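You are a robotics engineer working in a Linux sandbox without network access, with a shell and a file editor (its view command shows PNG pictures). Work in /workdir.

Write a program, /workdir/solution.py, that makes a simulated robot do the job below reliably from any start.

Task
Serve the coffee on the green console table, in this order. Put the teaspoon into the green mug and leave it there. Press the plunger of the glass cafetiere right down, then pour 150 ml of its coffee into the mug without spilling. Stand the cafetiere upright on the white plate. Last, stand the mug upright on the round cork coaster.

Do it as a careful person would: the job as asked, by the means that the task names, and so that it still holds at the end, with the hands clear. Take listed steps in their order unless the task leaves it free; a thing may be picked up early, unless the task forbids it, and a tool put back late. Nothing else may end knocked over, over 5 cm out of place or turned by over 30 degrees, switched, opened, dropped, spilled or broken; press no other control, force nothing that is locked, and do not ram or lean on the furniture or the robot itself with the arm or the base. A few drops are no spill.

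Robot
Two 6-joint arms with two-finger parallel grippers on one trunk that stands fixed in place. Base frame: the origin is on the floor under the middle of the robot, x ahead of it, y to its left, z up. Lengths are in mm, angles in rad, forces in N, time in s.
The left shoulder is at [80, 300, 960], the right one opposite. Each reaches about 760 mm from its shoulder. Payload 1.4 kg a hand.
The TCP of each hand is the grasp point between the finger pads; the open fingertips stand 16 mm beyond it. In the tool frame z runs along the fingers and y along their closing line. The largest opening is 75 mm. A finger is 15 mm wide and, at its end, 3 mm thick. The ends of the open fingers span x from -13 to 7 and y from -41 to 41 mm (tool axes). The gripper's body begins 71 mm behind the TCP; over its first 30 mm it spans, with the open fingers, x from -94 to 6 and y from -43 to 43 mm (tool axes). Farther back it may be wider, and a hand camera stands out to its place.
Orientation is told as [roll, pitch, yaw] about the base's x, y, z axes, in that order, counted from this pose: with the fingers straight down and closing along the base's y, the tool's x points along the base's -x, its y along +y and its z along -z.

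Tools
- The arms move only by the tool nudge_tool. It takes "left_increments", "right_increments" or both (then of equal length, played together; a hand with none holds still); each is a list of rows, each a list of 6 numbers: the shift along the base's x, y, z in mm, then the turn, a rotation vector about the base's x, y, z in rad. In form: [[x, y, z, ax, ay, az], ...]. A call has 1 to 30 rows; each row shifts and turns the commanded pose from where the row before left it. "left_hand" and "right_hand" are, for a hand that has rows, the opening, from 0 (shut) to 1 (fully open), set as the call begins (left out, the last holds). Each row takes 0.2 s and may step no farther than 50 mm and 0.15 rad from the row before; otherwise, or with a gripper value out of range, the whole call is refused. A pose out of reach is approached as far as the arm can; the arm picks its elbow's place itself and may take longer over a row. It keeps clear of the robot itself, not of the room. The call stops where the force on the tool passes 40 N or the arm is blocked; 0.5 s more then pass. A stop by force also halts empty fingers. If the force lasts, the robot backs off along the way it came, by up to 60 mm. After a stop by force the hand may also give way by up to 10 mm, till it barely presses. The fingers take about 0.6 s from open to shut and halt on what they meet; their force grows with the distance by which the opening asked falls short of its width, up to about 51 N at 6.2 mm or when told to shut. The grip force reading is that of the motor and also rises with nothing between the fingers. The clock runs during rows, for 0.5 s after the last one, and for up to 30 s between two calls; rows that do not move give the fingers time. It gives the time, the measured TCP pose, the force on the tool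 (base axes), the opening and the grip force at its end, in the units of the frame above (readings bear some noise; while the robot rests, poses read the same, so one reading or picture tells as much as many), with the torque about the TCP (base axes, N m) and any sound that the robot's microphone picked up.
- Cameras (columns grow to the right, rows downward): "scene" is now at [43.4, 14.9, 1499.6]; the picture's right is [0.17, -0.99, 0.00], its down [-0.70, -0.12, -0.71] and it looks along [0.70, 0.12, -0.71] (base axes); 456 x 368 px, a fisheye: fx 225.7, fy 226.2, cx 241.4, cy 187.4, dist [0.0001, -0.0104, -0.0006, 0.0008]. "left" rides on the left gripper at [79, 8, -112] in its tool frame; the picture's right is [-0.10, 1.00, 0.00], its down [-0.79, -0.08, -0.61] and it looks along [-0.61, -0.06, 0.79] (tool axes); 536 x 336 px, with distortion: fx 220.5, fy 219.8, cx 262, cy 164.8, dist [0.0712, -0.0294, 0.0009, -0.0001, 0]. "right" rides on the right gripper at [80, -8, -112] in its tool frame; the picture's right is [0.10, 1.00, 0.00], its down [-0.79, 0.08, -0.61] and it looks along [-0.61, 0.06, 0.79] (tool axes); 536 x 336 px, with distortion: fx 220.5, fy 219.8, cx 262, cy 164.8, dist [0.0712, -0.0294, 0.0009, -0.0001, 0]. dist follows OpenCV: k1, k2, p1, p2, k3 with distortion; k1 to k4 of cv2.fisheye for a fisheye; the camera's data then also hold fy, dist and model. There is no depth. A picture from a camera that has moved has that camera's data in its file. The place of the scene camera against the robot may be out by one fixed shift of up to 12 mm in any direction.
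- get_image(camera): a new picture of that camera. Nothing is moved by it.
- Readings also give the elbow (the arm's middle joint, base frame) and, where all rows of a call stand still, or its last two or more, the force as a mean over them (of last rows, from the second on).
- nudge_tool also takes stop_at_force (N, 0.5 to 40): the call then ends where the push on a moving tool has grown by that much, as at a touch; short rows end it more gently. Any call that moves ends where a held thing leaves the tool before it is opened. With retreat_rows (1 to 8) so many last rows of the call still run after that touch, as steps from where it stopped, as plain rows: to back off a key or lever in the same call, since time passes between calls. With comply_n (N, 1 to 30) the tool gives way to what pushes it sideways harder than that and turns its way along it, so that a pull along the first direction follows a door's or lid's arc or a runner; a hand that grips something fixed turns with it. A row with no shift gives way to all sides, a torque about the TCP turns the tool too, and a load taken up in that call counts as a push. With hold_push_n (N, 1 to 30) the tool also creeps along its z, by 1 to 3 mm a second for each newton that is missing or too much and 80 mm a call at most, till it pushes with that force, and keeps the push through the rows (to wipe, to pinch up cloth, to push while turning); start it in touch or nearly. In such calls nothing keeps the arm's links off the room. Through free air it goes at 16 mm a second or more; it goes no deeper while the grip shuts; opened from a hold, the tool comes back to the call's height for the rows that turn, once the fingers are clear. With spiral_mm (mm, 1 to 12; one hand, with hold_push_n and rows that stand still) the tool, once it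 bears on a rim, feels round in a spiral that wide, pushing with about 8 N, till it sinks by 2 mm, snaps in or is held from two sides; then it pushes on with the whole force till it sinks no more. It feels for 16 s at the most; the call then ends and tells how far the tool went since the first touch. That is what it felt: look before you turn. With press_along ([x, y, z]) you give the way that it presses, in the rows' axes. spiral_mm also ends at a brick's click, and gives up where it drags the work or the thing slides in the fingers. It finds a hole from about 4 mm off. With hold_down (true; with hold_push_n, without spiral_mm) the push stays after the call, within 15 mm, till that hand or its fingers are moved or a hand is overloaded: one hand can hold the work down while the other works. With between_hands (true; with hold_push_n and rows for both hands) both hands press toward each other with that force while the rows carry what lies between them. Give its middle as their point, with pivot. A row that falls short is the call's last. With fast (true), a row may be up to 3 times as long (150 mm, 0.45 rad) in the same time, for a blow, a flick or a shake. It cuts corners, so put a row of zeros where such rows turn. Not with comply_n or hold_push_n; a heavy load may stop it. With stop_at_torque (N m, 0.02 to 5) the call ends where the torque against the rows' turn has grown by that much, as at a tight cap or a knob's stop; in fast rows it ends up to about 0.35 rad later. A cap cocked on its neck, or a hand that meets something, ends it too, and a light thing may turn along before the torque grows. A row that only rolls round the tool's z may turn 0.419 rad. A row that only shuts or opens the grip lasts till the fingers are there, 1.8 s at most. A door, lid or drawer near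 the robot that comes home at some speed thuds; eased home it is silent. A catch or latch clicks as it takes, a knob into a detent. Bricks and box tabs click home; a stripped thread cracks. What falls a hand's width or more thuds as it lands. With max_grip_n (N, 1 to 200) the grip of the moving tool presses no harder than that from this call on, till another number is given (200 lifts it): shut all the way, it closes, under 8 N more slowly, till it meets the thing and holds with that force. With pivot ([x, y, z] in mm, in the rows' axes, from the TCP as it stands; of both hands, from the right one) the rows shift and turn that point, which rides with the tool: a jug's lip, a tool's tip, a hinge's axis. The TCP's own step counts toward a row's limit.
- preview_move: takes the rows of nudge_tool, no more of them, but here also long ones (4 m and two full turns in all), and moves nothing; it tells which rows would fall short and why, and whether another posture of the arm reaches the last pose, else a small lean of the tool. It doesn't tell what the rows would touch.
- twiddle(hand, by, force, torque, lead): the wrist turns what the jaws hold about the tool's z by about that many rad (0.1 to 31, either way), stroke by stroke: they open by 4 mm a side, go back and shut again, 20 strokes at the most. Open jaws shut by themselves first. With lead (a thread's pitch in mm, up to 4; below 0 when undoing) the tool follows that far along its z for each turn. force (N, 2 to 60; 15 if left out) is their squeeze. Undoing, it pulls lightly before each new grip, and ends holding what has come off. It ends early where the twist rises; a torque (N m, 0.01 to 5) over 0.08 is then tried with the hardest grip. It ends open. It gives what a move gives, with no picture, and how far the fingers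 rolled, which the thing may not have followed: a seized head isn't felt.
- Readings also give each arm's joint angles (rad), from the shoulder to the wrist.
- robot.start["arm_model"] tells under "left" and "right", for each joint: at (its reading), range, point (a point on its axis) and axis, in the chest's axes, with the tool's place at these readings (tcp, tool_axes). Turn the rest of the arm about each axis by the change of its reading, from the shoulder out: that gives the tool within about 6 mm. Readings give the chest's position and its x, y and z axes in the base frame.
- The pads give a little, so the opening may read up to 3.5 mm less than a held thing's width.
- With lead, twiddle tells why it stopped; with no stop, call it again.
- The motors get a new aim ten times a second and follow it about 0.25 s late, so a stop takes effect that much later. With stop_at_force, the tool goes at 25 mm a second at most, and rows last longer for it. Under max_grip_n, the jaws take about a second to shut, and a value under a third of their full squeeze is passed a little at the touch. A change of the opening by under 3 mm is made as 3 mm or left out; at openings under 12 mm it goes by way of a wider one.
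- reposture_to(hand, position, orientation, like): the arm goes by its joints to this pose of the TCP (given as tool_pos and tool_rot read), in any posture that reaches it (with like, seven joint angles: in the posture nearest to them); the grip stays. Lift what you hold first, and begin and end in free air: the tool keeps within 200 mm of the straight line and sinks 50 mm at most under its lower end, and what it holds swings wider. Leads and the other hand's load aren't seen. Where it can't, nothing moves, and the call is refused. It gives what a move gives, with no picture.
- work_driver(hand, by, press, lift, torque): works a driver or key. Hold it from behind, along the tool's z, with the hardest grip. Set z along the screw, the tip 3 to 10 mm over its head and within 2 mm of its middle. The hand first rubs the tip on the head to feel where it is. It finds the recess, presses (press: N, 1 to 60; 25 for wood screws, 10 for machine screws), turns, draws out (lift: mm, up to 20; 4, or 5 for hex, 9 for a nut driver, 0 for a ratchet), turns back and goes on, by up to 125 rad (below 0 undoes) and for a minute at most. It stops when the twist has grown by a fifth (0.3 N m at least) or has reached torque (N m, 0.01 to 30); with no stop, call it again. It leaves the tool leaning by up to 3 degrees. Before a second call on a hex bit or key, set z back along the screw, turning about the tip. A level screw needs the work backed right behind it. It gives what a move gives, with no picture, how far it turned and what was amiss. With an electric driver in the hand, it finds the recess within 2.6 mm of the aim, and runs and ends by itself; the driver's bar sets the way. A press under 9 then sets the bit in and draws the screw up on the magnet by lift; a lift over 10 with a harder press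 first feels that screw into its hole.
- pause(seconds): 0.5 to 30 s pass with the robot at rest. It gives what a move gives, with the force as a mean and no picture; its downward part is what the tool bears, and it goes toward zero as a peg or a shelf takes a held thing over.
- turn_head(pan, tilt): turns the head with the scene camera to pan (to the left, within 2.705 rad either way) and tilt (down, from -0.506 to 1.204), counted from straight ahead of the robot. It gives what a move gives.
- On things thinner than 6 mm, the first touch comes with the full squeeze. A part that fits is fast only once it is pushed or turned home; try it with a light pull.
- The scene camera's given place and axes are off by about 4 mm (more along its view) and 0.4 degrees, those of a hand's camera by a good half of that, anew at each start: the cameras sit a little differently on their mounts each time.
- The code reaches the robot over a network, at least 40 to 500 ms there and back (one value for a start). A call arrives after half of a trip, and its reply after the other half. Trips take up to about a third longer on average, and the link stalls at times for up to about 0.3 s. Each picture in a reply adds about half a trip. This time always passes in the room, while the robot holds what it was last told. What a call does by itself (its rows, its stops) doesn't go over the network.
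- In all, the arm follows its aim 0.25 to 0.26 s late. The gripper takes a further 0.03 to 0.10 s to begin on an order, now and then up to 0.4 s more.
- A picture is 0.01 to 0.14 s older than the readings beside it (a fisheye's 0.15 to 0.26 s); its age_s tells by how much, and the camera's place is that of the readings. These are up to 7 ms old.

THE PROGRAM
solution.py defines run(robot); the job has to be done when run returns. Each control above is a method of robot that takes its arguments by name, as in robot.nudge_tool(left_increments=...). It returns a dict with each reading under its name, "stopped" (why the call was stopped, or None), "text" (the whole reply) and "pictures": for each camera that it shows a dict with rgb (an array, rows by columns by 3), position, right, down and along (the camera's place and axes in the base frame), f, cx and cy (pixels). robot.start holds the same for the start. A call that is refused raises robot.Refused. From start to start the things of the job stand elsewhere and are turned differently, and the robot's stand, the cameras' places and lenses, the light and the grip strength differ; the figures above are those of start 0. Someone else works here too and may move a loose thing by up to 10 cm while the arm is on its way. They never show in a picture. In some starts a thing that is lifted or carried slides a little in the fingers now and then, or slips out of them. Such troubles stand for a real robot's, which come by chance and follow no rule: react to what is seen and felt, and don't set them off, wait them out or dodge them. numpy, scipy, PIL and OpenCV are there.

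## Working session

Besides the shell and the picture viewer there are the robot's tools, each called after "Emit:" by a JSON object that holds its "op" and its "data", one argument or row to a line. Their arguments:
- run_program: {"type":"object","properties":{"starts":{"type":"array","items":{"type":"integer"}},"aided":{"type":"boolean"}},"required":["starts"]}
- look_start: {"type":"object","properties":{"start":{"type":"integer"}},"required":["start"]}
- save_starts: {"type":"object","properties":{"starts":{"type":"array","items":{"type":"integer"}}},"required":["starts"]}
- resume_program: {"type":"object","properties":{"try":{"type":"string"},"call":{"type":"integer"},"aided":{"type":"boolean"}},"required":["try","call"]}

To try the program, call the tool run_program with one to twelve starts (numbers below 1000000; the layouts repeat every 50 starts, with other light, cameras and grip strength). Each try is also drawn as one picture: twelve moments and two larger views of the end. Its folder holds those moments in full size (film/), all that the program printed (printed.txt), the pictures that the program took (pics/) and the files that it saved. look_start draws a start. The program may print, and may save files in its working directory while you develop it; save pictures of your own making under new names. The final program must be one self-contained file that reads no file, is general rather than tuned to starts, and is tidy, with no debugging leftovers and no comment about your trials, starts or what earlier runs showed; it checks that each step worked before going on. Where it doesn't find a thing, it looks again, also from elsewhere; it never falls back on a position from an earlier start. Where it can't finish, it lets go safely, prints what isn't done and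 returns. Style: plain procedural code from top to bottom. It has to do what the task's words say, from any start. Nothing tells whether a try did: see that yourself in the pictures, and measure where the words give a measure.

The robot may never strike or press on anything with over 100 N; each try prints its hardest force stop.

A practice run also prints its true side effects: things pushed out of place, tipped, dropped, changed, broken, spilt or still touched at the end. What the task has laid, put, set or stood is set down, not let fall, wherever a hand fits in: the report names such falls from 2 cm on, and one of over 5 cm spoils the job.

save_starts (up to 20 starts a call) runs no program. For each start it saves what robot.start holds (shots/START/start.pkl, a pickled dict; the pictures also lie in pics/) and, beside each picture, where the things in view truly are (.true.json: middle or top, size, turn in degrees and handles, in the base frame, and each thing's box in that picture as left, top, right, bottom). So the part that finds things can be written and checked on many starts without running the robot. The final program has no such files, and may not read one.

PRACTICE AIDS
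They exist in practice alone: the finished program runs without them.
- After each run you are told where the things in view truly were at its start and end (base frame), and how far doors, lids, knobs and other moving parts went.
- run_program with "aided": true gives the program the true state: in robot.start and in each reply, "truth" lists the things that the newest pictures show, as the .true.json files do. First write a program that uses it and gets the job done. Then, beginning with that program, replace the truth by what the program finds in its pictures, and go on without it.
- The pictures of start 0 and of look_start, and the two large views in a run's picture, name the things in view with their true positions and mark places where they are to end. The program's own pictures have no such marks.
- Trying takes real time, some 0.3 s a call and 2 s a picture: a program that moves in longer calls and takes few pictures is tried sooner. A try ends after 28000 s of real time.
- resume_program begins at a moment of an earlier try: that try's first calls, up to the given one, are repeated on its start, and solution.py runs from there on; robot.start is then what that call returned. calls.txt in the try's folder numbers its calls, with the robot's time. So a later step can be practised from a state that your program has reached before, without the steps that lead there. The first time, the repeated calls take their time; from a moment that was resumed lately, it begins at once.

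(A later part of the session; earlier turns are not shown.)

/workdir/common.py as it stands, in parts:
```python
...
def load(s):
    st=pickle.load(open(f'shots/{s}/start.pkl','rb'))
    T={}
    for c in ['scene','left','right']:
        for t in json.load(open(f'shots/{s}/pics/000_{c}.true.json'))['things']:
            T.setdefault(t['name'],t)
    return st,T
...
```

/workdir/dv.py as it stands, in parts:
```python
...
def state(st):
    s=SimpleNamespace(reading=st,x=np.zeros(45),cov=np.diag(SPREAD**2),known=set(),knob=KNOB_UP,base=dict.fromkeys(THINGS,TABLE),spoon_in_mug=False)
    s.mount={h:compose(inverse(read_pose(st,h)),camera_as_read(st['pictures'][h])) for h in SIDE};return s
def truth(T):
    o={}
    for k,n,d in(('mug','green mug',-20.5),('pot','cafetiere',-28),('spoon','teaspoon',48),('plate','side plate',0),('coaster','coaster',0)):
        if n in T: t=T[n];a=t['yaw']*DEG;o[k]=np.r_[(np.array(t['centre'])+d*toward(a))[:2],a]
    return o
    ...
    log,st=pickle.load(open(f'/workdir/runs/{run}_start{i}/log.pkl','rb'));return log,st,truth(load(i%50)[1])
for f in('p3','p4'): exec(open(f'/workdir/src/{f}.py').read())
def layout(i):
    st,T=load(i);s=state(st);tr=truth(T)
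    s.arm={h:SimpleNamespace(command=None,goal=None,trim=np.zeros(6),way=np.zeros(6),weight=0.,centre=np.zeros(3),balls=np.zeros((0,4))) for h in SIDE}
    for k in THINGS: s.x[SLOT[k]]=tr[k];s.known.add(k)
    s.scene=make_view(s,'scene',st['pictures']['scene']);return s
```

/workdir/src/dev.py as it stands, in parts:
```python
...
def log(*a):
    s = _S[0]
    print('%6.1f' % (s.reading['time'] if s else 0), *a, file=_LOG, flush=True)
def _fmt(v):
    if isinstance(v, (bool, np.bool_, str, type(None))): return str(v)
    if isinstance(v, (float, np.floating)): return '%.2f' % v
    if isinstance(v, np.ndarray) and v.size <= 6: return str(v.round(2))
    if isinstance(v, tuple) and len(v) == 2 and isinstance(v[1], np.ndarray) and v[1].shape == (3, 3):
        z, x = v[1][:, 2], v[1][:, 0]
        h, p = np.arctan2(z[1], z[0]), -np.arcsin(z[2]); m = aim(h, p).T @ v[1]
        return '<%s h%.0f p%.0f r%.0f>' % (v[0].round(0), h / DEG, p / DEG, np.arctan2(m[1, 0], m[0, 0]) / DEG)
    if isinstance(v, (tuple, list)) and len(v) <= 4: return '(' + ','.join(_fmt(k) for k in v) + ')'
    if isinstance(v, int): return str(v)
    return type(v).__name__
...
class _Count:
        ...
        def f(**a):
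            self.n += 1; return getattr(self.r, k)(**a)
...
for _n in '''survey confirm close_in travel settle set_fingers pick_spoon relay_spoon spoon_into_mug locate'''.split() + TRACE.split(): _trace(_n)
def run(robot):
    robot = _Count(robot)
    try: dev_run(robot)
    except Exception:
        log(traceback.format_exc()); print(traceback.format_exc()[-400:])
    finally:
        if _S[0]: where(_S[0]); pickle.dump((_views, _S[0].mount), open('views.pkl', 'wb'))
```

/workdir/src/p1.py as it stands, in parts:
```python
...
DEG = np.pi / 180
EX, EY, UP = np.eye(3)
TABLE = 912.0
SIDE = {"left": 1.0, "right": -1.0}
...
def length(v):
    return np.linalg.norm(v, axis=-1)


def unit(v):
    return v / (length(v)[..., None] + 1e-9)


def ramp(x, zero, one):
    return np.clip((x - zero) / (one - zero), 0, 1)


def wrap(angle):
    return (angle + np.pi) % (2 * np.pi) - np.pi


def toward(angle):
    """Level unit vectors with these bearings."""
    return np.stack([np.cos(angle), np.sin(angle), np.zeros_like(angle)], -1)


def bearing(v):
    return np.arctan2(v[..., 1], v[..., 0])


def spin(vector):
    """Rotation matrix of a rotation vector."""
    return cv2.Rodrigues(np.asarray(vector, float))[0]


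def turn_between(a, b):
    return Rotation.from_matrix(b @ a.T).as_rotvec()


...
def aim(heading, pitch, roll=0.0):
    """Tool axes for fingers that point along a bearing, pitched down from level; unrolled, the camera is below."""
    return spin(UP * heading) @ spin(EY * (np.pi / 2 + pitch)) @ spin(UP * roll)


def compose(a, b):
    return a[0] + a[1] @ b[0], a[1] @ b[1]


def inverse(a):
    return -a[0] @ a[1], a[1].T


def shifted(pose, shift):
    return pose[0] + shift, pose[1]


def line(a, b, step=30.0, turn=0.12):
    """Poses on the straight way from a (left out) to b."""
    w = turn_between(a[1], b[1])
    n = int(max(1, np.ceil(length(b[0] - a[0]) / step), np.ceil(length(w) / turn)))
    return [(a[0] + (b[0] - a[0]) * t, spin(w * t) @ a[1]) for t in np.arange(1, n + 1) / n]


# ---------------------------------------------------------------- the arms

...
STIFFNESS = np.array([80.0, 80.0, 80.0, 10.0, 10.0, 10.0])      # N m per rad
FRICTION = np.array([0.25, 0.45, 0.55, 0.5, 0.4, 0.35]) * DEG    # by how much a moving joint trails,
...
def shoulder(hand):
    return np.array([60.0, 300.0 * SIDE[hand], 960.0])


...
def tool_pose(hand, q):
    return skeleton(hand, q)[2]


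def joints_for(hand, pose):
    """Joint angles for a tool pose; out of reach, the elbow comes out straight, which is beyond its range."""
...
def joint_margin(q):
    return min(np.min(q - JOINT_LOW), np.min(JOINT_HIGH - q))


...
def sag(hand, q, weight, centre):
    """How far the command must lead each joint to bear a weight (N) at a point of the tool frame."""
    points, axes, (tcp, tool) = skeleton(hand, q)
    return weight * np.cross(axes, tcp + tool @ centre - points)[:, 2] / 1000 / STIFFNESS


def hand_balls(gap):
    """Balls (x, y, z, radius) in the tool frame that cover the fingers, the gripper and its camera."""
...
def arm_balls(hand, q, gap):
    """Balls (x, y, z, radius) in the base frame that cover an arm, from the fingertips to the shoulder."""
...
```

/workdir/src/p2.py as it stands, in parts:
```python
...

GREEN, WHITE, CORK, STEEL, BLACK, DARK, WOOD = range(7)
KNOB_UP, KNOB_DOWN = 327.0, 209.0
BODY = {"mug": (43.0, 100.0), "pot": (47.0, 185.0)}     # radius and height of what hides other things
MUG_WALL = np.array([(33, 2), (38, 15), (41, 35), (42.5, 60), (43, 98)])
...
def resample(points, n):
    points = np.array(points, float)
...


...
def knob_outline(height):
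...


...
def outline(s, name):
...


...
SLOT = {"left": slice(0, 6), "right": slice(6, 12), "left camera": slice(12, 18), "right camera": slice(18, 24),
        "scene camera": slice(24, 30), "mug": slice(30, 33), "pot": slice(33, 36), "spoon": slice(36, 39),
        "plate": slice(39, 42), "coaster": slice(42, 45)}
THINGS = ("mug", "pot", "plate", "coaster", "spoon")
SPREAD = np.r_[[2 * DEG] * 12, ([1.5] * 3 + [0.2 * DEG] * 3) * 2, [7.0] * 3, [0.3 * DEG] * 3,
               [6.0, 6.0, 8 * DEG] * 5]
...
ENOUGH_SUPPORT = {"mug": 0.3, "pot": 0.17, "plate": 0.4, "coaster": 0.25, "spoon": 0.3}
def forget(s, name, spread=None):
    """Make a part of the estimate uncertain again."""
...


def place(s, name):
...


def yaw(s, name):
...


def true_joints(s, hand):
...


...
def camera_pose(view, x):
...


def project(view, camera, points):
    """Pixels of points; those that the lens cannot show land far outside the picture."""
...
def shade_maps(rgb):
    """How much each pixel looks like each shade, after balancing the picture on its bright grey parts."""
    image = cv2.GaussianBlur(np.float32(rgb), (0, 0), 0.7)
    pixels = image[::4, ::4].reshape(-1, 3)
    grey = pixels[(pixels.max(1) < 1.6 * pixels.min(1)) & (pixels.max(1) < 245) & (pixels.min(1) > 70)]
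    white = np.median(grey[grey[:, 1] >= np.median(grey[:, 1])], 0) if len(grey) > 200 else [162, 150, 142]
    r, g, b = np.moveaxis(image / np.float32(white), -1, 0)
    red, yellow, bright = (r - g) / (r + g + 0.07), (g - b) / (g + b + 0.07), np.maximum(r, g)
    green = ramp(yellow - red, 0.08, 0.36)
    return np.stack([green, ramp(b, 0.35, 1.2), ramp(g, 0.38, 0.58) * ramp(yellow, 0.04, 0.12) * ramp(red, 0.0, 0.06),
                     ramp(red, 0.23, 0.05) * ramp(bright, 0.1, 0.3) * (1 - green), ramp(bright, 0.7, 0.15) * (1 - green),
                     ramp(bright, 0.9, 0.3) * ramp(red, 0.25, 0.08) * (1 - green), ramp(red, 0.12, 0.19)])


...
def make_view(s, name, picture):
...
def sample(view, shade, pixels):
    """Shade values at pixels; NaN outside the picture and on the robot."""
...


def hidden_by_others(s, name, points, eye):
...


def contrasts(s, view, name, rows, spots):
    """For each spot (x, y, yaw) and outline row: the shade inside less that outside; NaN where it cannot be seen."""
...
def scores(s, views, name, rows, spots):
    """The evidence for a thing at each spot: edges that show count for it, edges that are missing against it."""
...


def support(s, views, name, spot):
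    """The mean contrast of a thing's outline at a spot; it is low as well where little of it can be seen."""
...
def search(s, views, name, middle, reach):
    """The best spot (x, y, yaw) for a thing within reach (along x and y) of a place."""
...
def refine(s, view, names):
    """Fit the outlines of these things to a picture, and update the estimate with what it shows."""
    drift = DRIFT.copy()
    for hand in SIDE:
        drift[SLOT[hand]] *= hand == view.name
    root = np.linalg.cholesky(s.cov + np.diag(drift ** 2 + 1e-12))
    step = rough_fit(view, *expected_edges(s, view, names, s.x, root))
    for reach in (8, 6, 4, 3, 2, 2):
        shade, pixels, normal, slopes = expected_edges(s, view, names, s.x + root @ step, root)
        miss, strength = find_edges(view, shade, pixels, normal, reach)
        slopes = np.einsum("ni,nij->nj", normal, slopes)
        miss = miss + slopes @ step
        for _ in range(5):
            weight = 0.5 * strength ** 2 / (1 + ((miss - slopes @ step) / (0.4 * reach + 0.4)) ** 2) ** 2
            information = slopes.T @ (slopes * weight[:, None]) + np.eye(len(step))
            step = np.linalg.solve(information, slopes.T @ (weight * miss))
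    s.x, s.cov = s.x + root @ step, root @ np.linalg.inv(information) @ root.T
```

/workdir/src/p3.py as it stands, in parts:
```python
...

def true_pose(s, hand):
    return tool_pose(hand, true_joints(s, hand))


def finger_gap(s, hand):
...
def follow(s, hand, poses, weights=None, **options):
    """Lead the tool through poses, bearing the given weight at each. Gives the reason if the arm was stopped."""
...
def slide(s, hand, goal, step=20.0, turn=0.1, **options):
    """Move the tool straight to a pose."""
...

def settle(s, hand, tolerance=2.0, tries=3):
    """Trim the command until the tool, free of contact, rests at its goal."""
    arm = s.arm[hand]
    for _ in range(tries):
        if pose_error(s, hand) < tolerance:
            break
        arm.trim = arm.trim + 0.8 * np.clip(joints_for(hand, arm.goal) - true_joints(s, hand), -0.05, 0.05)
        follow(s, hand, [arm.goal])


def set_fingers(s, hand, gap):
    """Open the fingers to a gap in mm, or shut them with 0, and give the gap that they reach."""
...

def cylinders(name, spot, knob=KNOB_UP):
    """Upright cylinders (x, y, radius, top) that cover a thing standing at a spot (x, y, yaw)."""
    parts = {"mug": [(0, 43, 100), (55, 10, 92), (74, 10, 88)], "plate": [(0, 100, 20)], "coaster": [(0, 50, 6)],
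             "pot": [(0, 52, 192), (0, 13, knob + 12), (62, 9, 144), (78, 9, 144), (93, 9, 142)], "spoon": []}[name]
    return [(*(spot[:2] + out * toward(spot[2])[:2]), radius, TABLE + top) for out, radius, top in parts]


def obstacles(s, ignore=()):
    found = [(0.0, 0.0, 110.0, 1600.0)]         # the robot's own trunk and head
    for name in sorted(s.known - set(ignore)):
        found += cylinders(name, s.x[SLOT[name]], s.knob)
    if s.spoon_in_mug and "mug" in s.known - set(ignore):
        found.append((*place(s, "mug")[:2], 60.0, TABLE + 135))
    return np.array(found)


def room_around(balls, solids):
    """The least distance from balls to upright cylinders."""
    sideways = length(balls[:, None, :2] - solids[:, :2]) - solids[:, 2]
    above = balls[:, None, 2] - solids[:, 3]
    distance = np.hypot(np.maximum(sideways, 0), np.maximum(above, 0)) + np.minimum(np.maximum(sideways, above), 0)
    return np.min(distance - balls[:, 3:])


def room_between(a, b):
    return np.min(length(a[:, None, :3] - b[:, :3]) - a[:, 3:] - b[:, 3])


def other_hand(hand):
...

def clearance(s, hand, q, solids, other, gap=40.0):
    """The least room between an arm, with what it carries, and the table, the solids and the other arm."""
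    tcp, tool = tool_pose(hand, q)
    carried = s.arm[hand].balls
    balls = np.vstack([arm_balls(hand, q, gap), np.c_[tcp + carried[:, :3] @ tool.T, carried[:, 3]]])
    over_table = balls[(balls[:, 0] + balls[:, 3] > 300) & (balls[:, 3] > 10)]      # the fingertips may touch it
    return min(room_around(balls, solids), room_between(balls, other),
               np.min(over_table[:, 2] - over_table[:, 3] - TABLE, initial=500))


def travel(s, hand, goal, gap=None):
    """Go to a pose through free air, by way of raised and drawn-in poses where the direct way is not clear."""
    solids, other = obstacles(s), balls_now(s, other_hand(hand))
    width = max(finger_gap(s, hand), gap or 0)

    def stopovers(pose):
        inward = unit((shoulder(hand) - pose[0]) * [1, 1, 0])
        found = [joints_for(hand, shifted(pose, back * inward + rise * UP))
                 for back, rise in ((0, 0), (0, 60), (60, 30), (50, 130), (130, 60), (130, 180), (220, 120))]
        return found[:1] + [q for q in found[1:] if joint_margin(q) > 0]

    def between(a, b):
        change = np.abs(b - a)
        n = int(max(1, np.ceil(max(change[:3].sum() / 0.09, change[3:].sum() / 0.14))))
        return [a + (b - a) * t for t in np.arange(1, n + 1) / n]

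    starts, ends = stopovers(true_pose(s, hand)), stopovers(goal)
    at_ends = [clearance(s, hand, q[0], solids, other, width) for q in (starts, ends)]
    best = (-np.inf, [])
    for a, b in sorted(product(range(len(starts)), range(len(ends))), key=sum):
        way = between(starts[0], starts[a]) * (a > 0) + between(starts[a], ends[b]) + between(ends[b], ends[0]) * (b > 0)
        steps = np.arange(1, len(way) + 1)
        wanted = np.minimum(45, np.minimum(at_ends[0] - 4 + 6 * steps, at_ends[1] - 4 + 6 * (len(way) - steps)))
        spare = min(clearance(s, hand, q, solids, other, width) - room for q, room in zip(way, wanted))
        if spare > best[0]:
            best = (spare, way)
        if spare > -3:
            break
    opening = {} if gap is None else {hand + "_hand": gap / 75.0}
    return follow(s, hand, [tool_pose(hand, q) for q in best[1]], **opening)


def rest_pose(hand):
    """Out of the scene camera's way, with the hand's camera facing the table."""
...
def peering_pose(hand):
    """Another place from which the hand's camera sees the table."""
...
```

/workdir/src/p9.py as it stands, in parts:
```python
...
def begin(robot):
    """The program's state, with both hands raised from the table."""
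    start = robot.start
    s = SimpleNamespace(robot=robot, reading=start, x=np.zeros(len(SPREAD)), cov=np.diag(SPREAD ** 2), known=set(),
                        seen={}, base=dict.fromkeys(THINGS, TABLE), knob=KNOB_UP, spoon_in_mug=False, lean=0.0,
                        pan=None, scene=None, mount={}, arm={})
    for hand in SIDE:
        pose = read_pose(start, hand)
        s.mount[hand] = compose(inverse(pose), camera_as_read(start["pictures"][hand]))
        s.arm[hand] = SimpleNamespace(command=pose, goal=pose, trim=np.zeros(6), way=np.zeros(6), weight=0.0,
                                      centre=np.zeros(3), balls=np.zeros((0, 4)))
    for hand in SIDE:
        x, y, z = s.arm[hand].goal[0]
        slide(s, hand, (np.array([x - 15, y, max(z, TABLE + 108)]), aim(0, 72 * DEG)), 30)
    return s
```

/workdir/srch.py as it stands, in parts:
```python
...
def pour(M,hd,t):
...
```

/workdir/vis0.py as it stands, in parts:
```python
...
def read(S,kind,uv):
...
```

```bash
cd /workdir; cat > t.py <<'EOF'
from dv import *
from common import topview
import json
rows=[]
for i in range(50):
    st,T=load(i);tr=truth(T)
    d=[t for k,t in T.items() if 'console drawer' in k]
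    off=np.array(d[0]['centre'])[0]-547 if d else np.nan
    rows.append((i,off,*tr['pot'][:2],tr['pot'][2]/DEG,*tr['mug'][:2],tr['mug'][2]/DEG,*tr['plate'][:2],*tr['coaster'][:2]))
for r in rows: print(' '.join('%5.0f'%k for k in r))
EOF
python t.py
```

```text
    0     0   584   -28   -86   600   178   -12   484  -310   450   291
    1     0   526  -127   -19   566    10    -5   488  -342   537   172
    2    50   629  -111    67   572   119  -109   534  -325   633   302
    3    50   578   -90   -16   634    82  -135   560  -300   616   339
    4    50   550   -15    -5   575   154   -97   560  -200   592   299
    5    50   565   -40    12   632   160    11   533  -320   594   305
    6     0   535   -64   -47   545    67    -6   510  -289   578   225
    7    50   514   -54   -15   637   110   -15   532  -294   666   297
    8     0   552     0    88   578   191   -21   490  -263   460   424
    9     0   605   -58   -82   614   185   -93   504  -344   569   314
   10   -50   434   -54  -173   536    88    63   415  -339   426   343
   11     0   601   -83  -131   589    90   -16   492  -344   450   291
   12     0   528  -109    -4   549    45   115   510  -300   526   326
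   13     0   605  -137  -127   638   126  -175   481  -380   507   291
   14    50   671  -102   172   613    48   154   549  -342   603   272
   15     0   618   -58  -164   547    58    94   465  -255   599   255
   16    50   528   -98   -11   619   116  -111   536  -376   553   246
   17    50   589   -69  -170   636    86   148   554  -293   533   296
   18     0   565   -66    27   511   109    73   470  -277   515   285
   19    50   603   -68   -44   599    89  -172   539  -324   497   289
   20    50   545   -63    93   628   125    53   539  -238   522   289
   21    50   629   -17     0   578   134   -97   542  -344   520   378
   22     0   536   -88     6   635   103    81   502  -282   469   385
   23    50   603    43   -53   651   188     8   550  -305   507   414
   24    50   610   -71     0   643    95   -99   531  -318   636   333
   25    50   633   -43   -76   642    73     3   565  -312   602   264
   26     0   546    -4   -30   555   157    50   501  -345   547   360
   27   -50   470     0   -90   508   152   -48   442  -253   521   341
   28     0   552  -112   -18   523    31    46   496  -393   576   256
   29    50   570     0   -90   599   151  -139   530  -221   625   387
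   30    50   477   -67    12   631   121    97   543  -263   484   311
   31    50   532   -75  -173   629   111  -168   546  -275   628   390
   32    50   588  -137    89   616    74   -64   551  -359   622   245
   33     0   565  -134  -127   565    57  -143   501  -371   490   329
   34    50   605   -11    17   593   155  -171   542  -269   559   365
   35     0   489   -64    -7   598   159   -78   482  -289   439   289
   36     0   546   -69   107   541   149   -97   492  -326   559   371
   37     0   520     0   -90   574   126   125   482  -262   596   361
   38    50   605   -30    -4   574   130   -74   534  -335   631   319
   39     0   533   -47    28   592   108     2   480  -312   554   355
   40     0   620    99  -141   550   220     0   510  -150   627   350
   41     0   612   -86    97   631   114    83   490  -283   494   322
   42     0   558  -108   164   622   108  -120   468  -285   585   346
   43    50   531   -96  -134   536   163    81   528  -365   706   266
   44    50   570     0   -90   684   161   -87   531  -302   533   299
   45    50   655   -41  -156   649   125    67   560  -250   628   392
   46     0   607   -87   117   604   165  -113   492  -299   559   372
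   47     0   590   -18  -156   587   153    93   465  -284   591   315
   48     0   560  -111    -6   525    41    -6   483  -319   622   274
   49     0   578   -68   116   646   105  -178   472  -259   478   352
```

```bash
cd /workdir; cat > t.py <<'EOF'
import cv2,glob,numpy as np
fs=sorted(glob.glob('runs/019_start0/pics/*_left.png'))
print([f[-12:-9] for f in fs])
fs=[f for f in fs if int(f[-12:-9])>=65]
ims=[cv2.imread(f) for f in fs]
sel=[0,3,4,6,9,12,len(ims)-1]
crops=[cv2.resize(ims[i][20:200,356:536] if 0 else ims[i],None,fx=.75,fy=.75,interpolation=cv2.INTER_AREA) for i in sel[:1]]
cv2.imwrite('v/a.png',np.hstack([ims[6],ims[-1]]))
EOF
python t.py
```

```text
['000', '004', '010', '060', '065', '069', '072', '076', '079', '083', '086', '090', '093', '097', '100', '104', '108']
```

View /workdir/v/a.png

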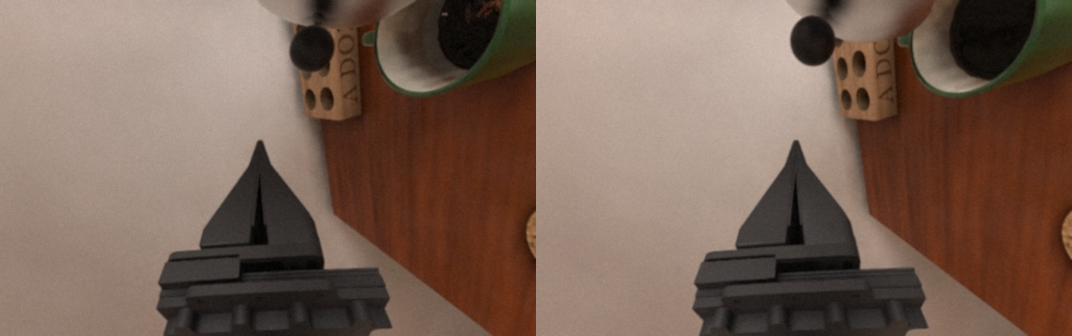

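```bash
cd /workdir; python - <<'EOF'
import re
p=open('src/p2.py').read()
p=p.replace("GREEN, WHITE, CORK, STEEL, BLACK, DARK, WOOD = range(7)","GREEN, WHITE, CORK, STEEL, BLACK, DARK, WOOD, LIGHT = range(8)")
p=p.replace("""ramp(red, 0.25, 0.08) * (1 - green), ramp(red, 0.12, 0.19)])""","""ramp(red, 0.25, 0.08) * (1 - green), ramp(red, 0.12, 0.19),
                     np.log(bright + 0.03)])""")
p=p.replace('''    """Fit the outlines of these things to a picture, and update the estimate with what it shows."""
''','''    """Fit the outlines of these things to a picture, and update the estimate with what it shows."""
    if not names:
        return
''')
open('src/p2.py','w').write(p)
p=open('src/p3.py').read()
p=p.replace('''        arm.trim = arm.trim + 0.8 * np.clip(joints_for(hand, arm.goal) - true_joints(s, hand), -0.05, 0.05)
        follow(s, hand, [arm.goal])
''','''        learn_trim(s, hand)
        follow(s, hand, [arm.goal])
''')
p=p.replace('''def settle(s, hand, tolerance=2.0, tries=3):''','''def learn_trim(s, hand):
    """Learn from where the tool has come to rest, free of contact: first its load's weight, then the trim."""
    arm, q = s.arm[hand], true_joints(s, hand)
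    miss = joints_for(hand, arm.goal) - q
    miss -= np.where(miss * arm.way < 0, np.clip(miss, -FRICTION, FRICTION), 0)     # turning back mends this much
    if arm.weight > 0:
        per_newton = sag(hand, q, 1.0, arm.centre) * np.sqrt(STIFFNESS)
        extra = np.clip(0.8 * per_newton @ (miss * np.sqrt(STIFFNESS)) / (per_newton @ per_newton), -1.5, 1.5)
        arm.weight, miss = arm.weight + extra, miss - sag(hand, q, extra, arm.centre)
    arm.trim = arm.trim + 0.7 * np.clip(miss, -0.05, 0.05)


def settle(s, hand, tolerance=2.5, tries=3):''')
a=p.index('def cylinders');b=p.index('def room_around')
p=p[:a]+'''def cylinders(name, spot, knob=KNOB_UP):
    """Upright cylinders (x, y, radius, top, bottom) that cover a thing standing at a spot (x, y, yaw)."""
    parts = {"mug": [(0, 43, 100, 0), (55, 10, 92, 22), (74, 10, 88, 30)], "plate": [(0, 100, 20, 0)],
             "pot": [(0, 52, 192, 0), (0, 58, 20, 0), (0, 13, knob + 12, 0), (62, 9, 144, 24), (78, 9, 144, 30),
                     (93, 9, 142, 34)], "coaster": [(0, 50, 6, 0)], "spoon": []}[name]
    return [(*(spot[:2] + out * toward(spot[2])[:2]), radius, TABLE + top, TABLE + bottom)
            for out, radius, top, bottom in parts]


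def obstacles(s, ignore=(), spots=None):
    """Cylinders for the robot's trunk and the things; some of these may be taken to stand at other spots."""
    found = [(0.0, 0.0, 110.0, 1600.0, 0.0)]
    for name in sorted(s.known - set(ignore) - {s.held}):
        spot = (spots or {}).get(name, s.x[SLOT[name]])
        found += cylinders(name, spot, s.knob)
        if name == "mug" and s.lean is not None:
            found.append((*(spot[:2] + 40 * toward(spot[2] + s.lean)[:2]), 20.0, TABLE + 140, TABLE + 90))
    return np.array(found)


def room_beside(name, spot, lift, solids):
    """The least gap between a thing, lifted so far at a spot, and the solids that it does not pass over."""
    own = np.array(cylinders(name, spot))[:, None]
    gaps = length(own[..., :2] - solids[:, :2]) - own[..., 2] - solids[:, 2]
    return np.min(np.where(own[..., 4] + lift > solids[:, 3] + 3, 500, gaps))


'''+p[b:]
p=p.replace('''    width = max(finger_gap(s, hand), gap or 0)
''','''    width, s.arm[hand].trim = max(finger_gap(s, hand), gap or 0), np.zeros(6)
''')
open('src/p3.py','w').write(p)
EOF
cat > src/p4.py <<'EOF'


# ---------------------------------------------------------------- looking

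PLATE_FLOOR = 7.0


def take(s, camera):
    return make_view(s, camera, s.robot.get_image(camera=camera)["pictures"][camera])


def standing(s):
    return sorted(s.known - {s.held})


def floor_at(s, spot):
    """The height of what a thing would stand on at a spot."""
    return TABLE + sum(top for name, radius, top in (("plate", 60, PLATE_FLOOR), ("coaster", 40, 6.0))
                       if name in s.known and length(spot[:2] - s.x[SLOT[name]][:2]) < radius)


def frame_at(s, spot, lift=0.0):
    return np.r_[spot[:2], floor_at(s, spot) + lift], spin(UP * spot[2])


def thing_pose(s, name):
    return place(s, name), spin(UP * yaw(s, name))


def locate(s, views, name):
    """Search the whole table for a thing."""
    s.known.discard(name)
    spot = search(s, views, name, (540, 0), (220, 540))
    if support(s, views, name, spot) > ENOUGH_SUPPORT[name]:
        s.x[SLOT[name]], s.base[name] = spot, floor_at(s, spot) if name in BODY else TABLE
        s.known.add(name)
        forget(s, name)


def has_gone(s, scene, name, share):
    """Whether the scene picture shows a thing's place, but only this share of the contrast that it had there."""
    found = contrasts(s, scene, name, outline(s, name), s.x[None, SLOT[name]])
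    return np.isfinite(found).mean() > 0.25 and np.nanmean(found) < share * s.seen[name]


def rest(s, hand):
    if length(true_pose(s, hand)[0] - rest_pose(hand)[0]) > 40:
        travel(s, hand, rest_pose(hand), gap=0)


def survey(s):
    """With both hands out of the way, find the things that have been handled, have gone or are not known yet."""
    wanted = [name for name in THINGS if name != "spoon" or (s.lean is None and s.held != "spoon")]
    for pan in (0.0, 0.25, -0.25):
        for hand in SIDE:
            if pan > 0:
                travel(s, hand, peering_pose(hand))
            else:
                rest(s, hand)
        if pan != s.pan:
            s.reading, s.pan = s.robot.turn_head(pan=pan, tilt=0.8), pan
        s.views = views = [take(s, camera) for camera in ("scene", "left", "right")]
        s.known -= s.handled | {name for name in s.known if has_gone(s, views[0], name, 0.7)}
        s.handled, lost = set(), [name for name in wanted if name not in s.known]
        for name in lost:
            if name in ("mug", "plate", "coaster"):     # plain to see, so they can first set the cameras right
                locate(s, views[:1], name)
        for view in views:
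            refine(s, view, standing(s))
        for name in lost:
            if name in ("mug", "pot", "spoon") or name not in s.known:
                locate(s, views, name)
        for view in views:
            refine(s, view, standing(s))
        s.seen.update({name: support(s, views[:1], name, s.x[SLOT[name]]) for name in s.known})
        if s.known.issuperset(wanted):
            break
    for hand in SIDE:
        rest(s, hand)
    return s.known.issuperset(wanted)


def undisturbed(s):
    """Whether the scene camera still shows the things where they were."""
    scene = take(s, "scene")
    return not any(has_gone(s, scene, name, 0.35) for name in standing(s))


def measure(s, view, name):
    """Set the estimate by a close picture of a thing. False if that does not show it where it was."""
    before = s.x, s.cov
    refine(s, view, standing(s))
    if support(s, [view], name, s.x[SLOT[name]]) > ENOUGH_SUPPORT[name]:
        return True
    s.x, s.cov = before
    s.handled.add(name)
    return False


def bare_table(s, middle, radius):
    """Whether the last survey showed bare wood round a place, as far as the things let it be seen."""
    camera = camera_pose(s.views[0], s.x)
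    points = np.r_[middle[:2], TABLE] + np.vstack([r * radius * toward(np.arange(12) * np.pi / 6) for r in (0.5, 1.0)])
    wood = sample(s.views[0], WOOD, project(s.views[0], camera, points))
    return np.mean(np.nan_to_num(wood) + hidden_by_others(s, None, points, camera[0]) > 0.5) > 0.85


def ease(hand, poses, solids, gap, room=15.0, load=(0.0, UP), other=None):
    """1 if the arm takes all these poses with joint range and room to spare, falling to 0 where either runs out."""
    joints = [joints_for(hand, pose) for pose in poses]
    spare = min(joint_margin(q) for q in joints) / 0.2
    if spare > 0 and load[0]:
        spare = min(spare, 0.5 + min(joint_margin(q + sag(hand, q, *load)) for q in joints) / 0.1)
    if spare <= 0:
        return spare
    other = RESTING_ARM[other_hand(hand)] if other is None else other
    return min(1.0, spare, min(clearance(hand, q, solids, other, gap) for q in joints) / room)


def close_in(s, hand, name, grip, standoffs, gap):
    """Come up to a grip (in the thing's frame), measuring the thing from each standoff (a shift of that grip)."""
    for i, shift in enumerate(standoffs):
        pose = compose(thing_pose(s, name), shifted(grip, shift))
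        stopped = slide(s, hand, pose, 15) if i else travel(s, hand, pose, gap)
        if stopped or not undisturbed(s) or not measure(s, take(s, hand), name):
            return False
    return True


def let_go(s, hand, gap, retreat):
    """Open the fingers and draw the hand back by a shift in the tool's axes."""
    arm = s.arm[hand]
    s.handled |= {s.held} - {None}
    s.held, arm.balls = None, NO_BALLS
    follow(s, hand, [arm.goal], [0.0])
    set_fingers(s, hand, gap)
    slide(s, hand, shifted(arm.goal, arm.goal[1] @ retreat), 15)


# ---------------------------------------------------------------- the spoon

SPOON_GAP = 26.0
SPOON_TIP = np.array([22.0, 0.0, 9.0])
SPOON_RETREAT = np.array([-15.0, 0.0, -70.0])


def spoon_grips(either_way):
    """(awkwardness, grip) for pinching the stem; for the mug, the bowl has to be on the camera's side."""
    for flip, slant, lean in product((0, 1) if either_way else (0,), range(-40, 41, 10), range(-24, 25, 6)):
        axes = spin(EX * lean * DEG) @ spin(EY * slant * DEG) @ spin(EX * np.pi) @ spin(UP * np.pi * flip)
        pinch = (-86 + 0.8 * abs(lean)) * EX + 5 * abs(np.sin(slant * DEG)) * UP        # the stem arches up to the bowl
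        yield (slant / 45) ** 2 + (lean / 16) ** 2, (pinch - axes @ [1, 0, 16], axes)


def spoon_standoff(grip):
    return 30 * grip[1][:, 0] - 35 * grip[1][:, 2] + 15 * UP


def spoon_picks(s, either_way):
    """The (cost, hand, grip) that can take the spoon, the handiest first."""
    solids, frame, found = obstacles(s), thing_pose(s, "spoon"), []
    for hand, (awkwardness, grip) in product(SIDE, spoon_grips(either_way)):
        poses = [compose(frame, shifted(grip, shift)) for shift in (0 * UP, spoon_standoff(grip))]
        spare = ease(hand, poses, solids, SPOON_GAP)
        if spare > 0.15:
            found.append((awkwardness + 1 - spare, hand, grip))
    return sorted(found, key=lambda pick: pick[0])


def spoon_dip(s, hand, grip):
    """(cost, pose, lean): the tool pose that holds the spoon in the mug, bowl down and leaning away from the robot."""
    mug, (tip, axis) = place(s, "mug"), (grip[1].T @ (SPOON_TIP - grip[0]), grip[1][0])
    solids, rim, best = obstacles(s, ["mug"]), np.array(cylinders("mug", s.x[SLOT["mug"]])), (np.inf, None, None)
    natural = bearing(mug - shoulder(hand))
    for heading, pitch, roll in product(range(-45, 46, 15), range(-8, 57, 8), range(-30, 31, 10)):
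        axes = aim(natural + heading * DEG, pitch * DEG, roll * DEG)
        tilt, lean = np.arccos(-(axes @ axis)[2]), bearing(-axes @ axis)
        cost = (lean / (50 * DEG)) ** 2 + (tilt / DEG - 18) ** 2 / 60 + (heading / 70) ** 2
        if not 10 * DEG < tilt < 24 * DEG or cost > best[0]:
            continue
        tcp, balls = mug - 10 * toward(lean) + 12 * UP - axes @ tip, hand_balls(SPOON_GAP)
        lift = max(0, 3 - room_around(np.c_[tcp + balls[:, :3] @ axes.T, balls[:, 3]], rim))
        pose = (tcp + lift * UP, axes)
        spare = ease(hand, [pose, shifted(pose, 115 * UP)], solids, SPOON_GAP)
        cost += (lift / 8) ** 2 + 2 * (1 - spare)
        if spare > 0.15 and lift < 12 and cost < best[0]:
            best = (cost, pose, lean)
    return best


def better_spoon_spot(s, hand, grip):
    """A spot where this grip can lay the spoon down, and where the left hand could take it best for the mug."""
    solids, now, best = obstacles(s), s.x[SLOT["spoon"]], (np.inf, None)
    upright_grip = min(spoon_grips(False), key=lambda entry: entry[0])[1]
    for x, y in product(range(380, 560, 25), range(-100, 330, 35)):
        for angle in np.arange(-180, 180, 20) * DEG:
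            frame = (np.array([x, y, TABLE]), spin(UP * angle))
            outlook = min(0.2, joint_margin(joints_for("left", compose(frame, shifted(upright_grip, 40 * UP)))))
            cost = length(frame[0][:2] - now[:2]) / 300 + abs(wrap(angle - now[2])) / 4 - 8 * outlook
            if cost > best[0]:
                continue
            along = frame[0] + np.outer([10, -30, -70, -110], frame[1][:, 0])
            poses = [compose(frame, shifted(grip, shift)) for shift in (0 * UP, spoon_standoff(grip))]
            if (ease(hand, poses, solids, SPOON_GAP) > 0.15 and room_around(np.c_[along, [45] * 4], solids) > 0
                    and all(bare_table(s, point, 25) for point in along)):
                best = (cost, frame)
    return best[1]


def holds_spoon(s, hand):
    if finger_gap(s, hand) > 1.5:
        return True
    let_go(s, hand, SPOON_GAP, SPOON_RETREAT)
    return False


def pick_spoon(s, hand, grip):
    """Pinch the stem with the fingertips on the table and lift it a little."""
    if not close_in(s, hand, "spoon", grip, [spoon_standoff(grip)], SPOON_GAP):
        return False
    pose = compose(thing_pose(s, "spoon"), grip)
    slide(s, hand, shifted(pose, 16 * UP), 15)
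    settle(s, hand)
    slide(s, hand, shifted(pose, -10 * UP), 5)
    set_fingers(s, hand, 0)
    slide(s, hand, shifted(pose, 25 * UP), 10)
    s.known.discard("spoon")
    along = np.outer([-110, -50, -25, 0], EX) + 7 * UP
    s.held, s.arm[hand].balls = "spoon", np.c_[(along - grip[0]) @ grip[1], [8, 10, 10, 22]]
    return holds_spoon(s, hand)


def lay_spoon(s, hand, grip, frame):
    pose = compose(frame, grip)
    travel(s, hand, shifted(pose, 30 * UP))
    slide(s, hand, shifted(pose, -3 * UP), 8)
    let_go(s, hand, SPOON_GAP, -50 * UP)


def relay_spoon(s):
    """Lay the spoon down again where it is easier to take."""
    for _, hand, grip in spoon_picks(s, True)[:4]:
        frame = better_spoon_spot(s, hand, grip)
        if frame is not None:
            if pick_spoon(s, hand, grip):
                lay_spoon(s, hand, grip, frame)
            return


def dip_spoon(s, hand, grip):
    """Stand the spoon that the hand holds in the mug. False if the mug is not where it was."""
    _, pose, lean = spoon_dip(s, hand, grip)
    if pose is None:
        return False
    mug = place(s, "mug")
    back = -110 * toward(bearing(pose[1][:, 2])) + 35 * UP          # from here the hand's camera sees the mug
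    travel(s, hand, shifted(pose, back))
    if not undisturbed(s) or not measure(s, take(s, hand), "mug"):
        return False
    pose = shifted(pose, place(s, "mug") - mug)
    slide(s, hand, shifted(pose, 0.7 * back + 90 * UP))
    slide(s, hand, shifted(pose, 115 * UP))
    if not undisturbed(s):
        return False
    if holds_spoon(s, hand):
        slide(s, hand, pose, 12)
        settle(s, hand, 4)
        s.lean = lean - yaw(s, "mug")
        let_go(s, hand, SPOON_GAP, SPOON_RETREAT)
    return True


def spoon_into_mug(s):
    """One attempt at standing the spoon in the mug, or at laying it so that the next attempt can."""
    plans = [(cost + spoon_dip(s, hand, grip)[0], hand, grip) for cost, hand, grip in spoon_picks(s, False)[:8]]
    cost, hand, grip = min(plans, key=lambda plan: plan[0], default=(np.inf, None, None))
    if cost == np.inf:
        relay_spoon(s)
        return False
    origin = thing_pose(s, "spoon")
    if not pick_spoon(s, hand, grip):
        return False
    if not (dip_spoon(s, hand, grip) or survey(s) and dip_spoon(s, hand, grip)):
        lay_spoon(s, hand, grip, origin)
    s.handled.discard("spoon")
    return s.lean is not None
EOF
python - <<'EOF'
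p=open('/workdir/src/p3.py').read()
p=p.replace('''def clearance(s, hand, q, solids, other, gap=40.0):''','''def clearance(hand, q, solids, other, gap, carried=NO_BALLS):''')
p=p.replace('''    carried = s.arm[hand].balls
    balls = np.vstack''','''    balls = np.vstack''')
p=p.replace("clearance(s, hand, q[0], solids, other, width)","clearance(hand, q[0], solids, other, width, carried)").replace("clearance(s, hand, q, solids, other, width)","clearance(hand, q, solids, other, width, carried)")
p=p.replace("solids, other = obstacles(s), balls_now(s, other_hand(hand))","solids, other, carried = obstacles(s), balls_now(s, other_hand(hand)), s.arm[hand].balls")
p=p.replace('''def true_pose(s, hand):''','''NO_BALLS = np.zeros((0, 4))


def true_pose(s, hand):''')
p+='''

RESTING_ARM = {hand: arm_balls(hand, joints_for(hand, rest_pose(hand)), 0) for hand in SIDE}
'''
open('/workdir/src/p3.py','w').write(p)
EOF
cat > src/p5.py <<'EOF'


# ---------------------------------------------------------------- the plunger

KNOB_GAP = 52.0
KNOB_RETREAT = np.array([0.0, 0.0, -70.0])
POT_GAP = 41.0
POT_GRIP = (np.array([95.0, 11.0, 72.0]), aim(90 * DEG, 18 * DEG))      # from the side, one finger inside the handle
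POT_STANDOFFS = [np.array([0.0, -95.0, 20.0]), np.array([0.0, -45.0, 4.0])]
POT_LOAD = (8.7, (np.array([3.0, 0.0, 75.0]) - POT_GRIP[0]) @ POT_GRIP[1])


def knob_pose(s, height, heading, pitch):
    return place(s, "pot") + (height + 2) * UP, aim(heading, pitch)


def knob_ease(s, hand, heading, pitch, pot_yaw):
    """How easily the hand comes up to the knob this way and takes it down, with the cafetiere turned so."""
    handle = cylinders("pot", np.r_[place(s, "pot")[:2], pot_yaw])[3:]
    poses = [knob_pose(s, height, heading, pitch) for height in (s.knob, KNOB_DOWN)]
    poses += [shifted(pose, pose[1] @ KNOB_RETREAT) for pose in poses]
    return ease(hand, poses, np.vstack([obstacles(s, ["pot"]), handle]), KNOB_GAP)


def knob_ways(s):
    """For each hand and pitch, a run of headings from which it might take the knob."""
    for hand, pitch in product(SIDE, np.array([16, 8, 24]) * DEG):
        yield hand, pitch, bearing(place(s, "pot") - shoulder(hand)) + np.arange(-70, 71, 10) * DEG


def knob_height(s, views):
    heights = np.arange(KNOB_DOWN - 4, KNOB_UP + 5, 2.0)
    return heights[np.argmax([scores(s, views, "pot", knob_outline(h), s.x[None, SLOT["pot"]])[0] for h in heights])]


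def take_knob(s, hand, heading, pitch):
    grip = (s.knob + 2) * UP, aim(heading - yaw(s, "pot"), pitch)
    if not close_in(s, hand, "pot", grip, [grip[1] @ KNOB_RETREAT], KNOB_GAP):
        return False
    slide(s, hand, knob_pose(s, s.knob, heading, pitch), 15)
    settle(s, hand)
    if 17 < set_fingers(s, hand, 0) < 30:
        return True
    s.handled.add("pot")
    let_go(s, hand, KNOB_GAP, KNOB_RETREAT)
    return False


def push_home(s, hand):
    """Take the knob down, pushing harder step by step till it sinks no more. Gives how far it went."""
    arm, top = s.arm[hand], true_pose(s, hand)[0][2]
    arm.centre, bottom = np.zeros(3), shifted(arm.goal, (KNOB_DOWN - s.knob) * UP)
    poses = line(arm.goal, bottom, 6)
    follow(s, hand, poses, -np.minimum(np.arange(len(poses)) + 1.0, 3.0))
    for push in np.arange(5.0, 24.0, 2.0):
        height = true_pose(s, hand)[0][2]
        stopped = follow(s, hand, [bottom] * 5, [0.5 - push] + [-push] * 4)
        now = true_pose(s, hand)[0][2]
        if stopped or (height - now < 1.5 and now < bottom[0][2] + 8):
            break
    sunk = top - true_pose(s, hand)[0][2]
    follow(s, hand, [bottom] * 2, [arm.weight / 2, 0.0])
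    return sunk


def press_plunger(s):
    """One attempt at pressing the plunger right down."""
    plans = [(knob_ease(s, hand, heading, pitch, yaw(s, "pot")) - 0.2 * abs(heading - headings.mean()), hand, heading, pitch)
             for hand, pitch, headings in knob_ways(s) for heading in headings]
    _, hand, heading, pitch = max(plans, key=lambda plan: plan[0])
    if not take_knob(s, hand, heading, pitch):
        return False
    s.knob = max(KNOB_DOWN, s.knob - push_home(s, hand))
    let_go(s, hand, KNOB_GAP, KNOB_RETREAT)
    s.knob = knob_height(s, [take(s, hand)])
    if s.knob < KNOB_DOWN + 6:
        s.knob = KNOB_DOWN
    s.handled.add("pot")
    return s.knob == KNOB_DOWN


def pot_grip_ease(s, pot_yaw, spots=None):
    """How easily the right hand could take the cafetiere by its handle and lift it, were it turned so."""
    frame, solids = (place(s, "pot"), spin(UP * pot_yaw)), obstacles(s, ["pot"], spots)
    poses = [compose(frame, shifted(POT_GRIP, shift)) for shift in POT_STANDOFFS + [0 * UP]]
    spare = min(ease("right", poses, solids, POT_GAP, 10), ease("right", [shifted(poses[-1], 25 * UP)], solids, 12, 10, POT_LOAD))
    return min(spare, room_beside("pot", np.r_[frame[0][:2], pot_yaw], 0, solids) / 10)


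def best_twist(s, spots=None):
    """(cost, angle): by how much the cafetiere should be turned on the spot so that its handle can be taken."""
    now, middle, solids, best = yaw(s, "pot"), place(s, "pot"), obstacles(s, ["pot"], spots), (np.inf, 0.0)
    spare = pot_grip_ease(s, now, spots)
    if spare > 0.5 and abs(wrap(now + 95 * DEG)) < 55 * DEG:
        return 1 - spare, 0.0
    for goal, sense in product(np.arange(-140, -49, 10) * DEG, (1, -1)):
        angle, spare = sense * ((sense * (goal - now)) % (2 * np.pi)), pot_grip_ease(s, goal, spots)
        cost = 0.5 + abs(angle) / 4 + 2 * (1 - spare) + (goal + 95 * DEG) ** 2
        if spare > 0.1 and cost < best[0]:
            swept = now + np.linspace(0, angle, 2 + int(abs(angle) / 0.2))[1:]
            room = min(room_beside("pot", np.r_[middle[:2], a], 0, solids) for a in swept)
            if room > 8:
                best = min(best, (cost + (middle[0] > 620 and np.cos(swept).max() > 0.9), angle))
    return best


def twist_pot(s, angle):
    """Turn the cafetiere on the spot by its pressed knob, in one stroke toward this angle."""
    best = (-np.inf, None)
    for hand, pitch, headings in knob_ways(s):
        headings = headings[::int(np.sign(angle))]
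        for i, first in enumerate(headings[:-1]):
            spare = 1.0
            for heading in headings[i:i + 9]:
                stroke = np.clip(heading - first, -abs(angle), abs(angle))
                spare = min(spare, knob_ease(s, hand, first + stroke, pitch, yaw(s, "pot") + stroke))
                if spare < 0.3:
                    break
                merit = abs(stroke) + 0.4 * spare - 0.1 * abs(first + stroke / 2 - headings.mean())
                if merit > best[0] and stroke:
                    best = (merit, (hand, pitch, first, stroke))
                if abs(stroke) >= abs(angle):
                    break
    if best[1] is None or not take_knob(s, best[1][0], best[1][2], best[1][1]):
        return False
    hand, pitch, first, stroke = best[1]
    slide(s, hand, knob_pose(s, KNOB_DOWN - 2, first + stroke, pitch), turn=0.07)
    s.x[SLOT["pot"]][2] += stroke
    let_go(s, hand, KNOB_GAP, KNOB_RETREAT)
    s.handled.add("pot")
    return True


# ---------------------------------------------------------------- carrying

MUG_GAP = 36.0
MUG_RETREAT = np.array([-15.0, 0.0, -65.0])
POT_RETREAT = np.array([0.0, -95.0, 12.0]) @ POT_GRIP[1]
HELD_GAP = {"mug": (2.0, 12.0), "pot": (7.0, 17.0)}
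DROOP = {"mug": 0.9, "pot": 0.045}      # how far a thing tips in the fingers, in rad per N m


def carrying_grip(name, grip, load):
    """A grip as it is once the thing's weight has tipped it in the fingers."""
    torque = load[0] * np.cross(UP, grip[1] @ load[1]) / 1000
    return grip[0], spin(-DROOP[name] * torque) @ grip[1]


def low_way(s, hand, name, grip, start, end, lift):
    """(room, frames) for the best way to take a held thing from spot to spot, just above the table."""
    solids, other, best = obstacles(s, [name]), balls_now(s, other_hand(hand)), (-np.inf, None)
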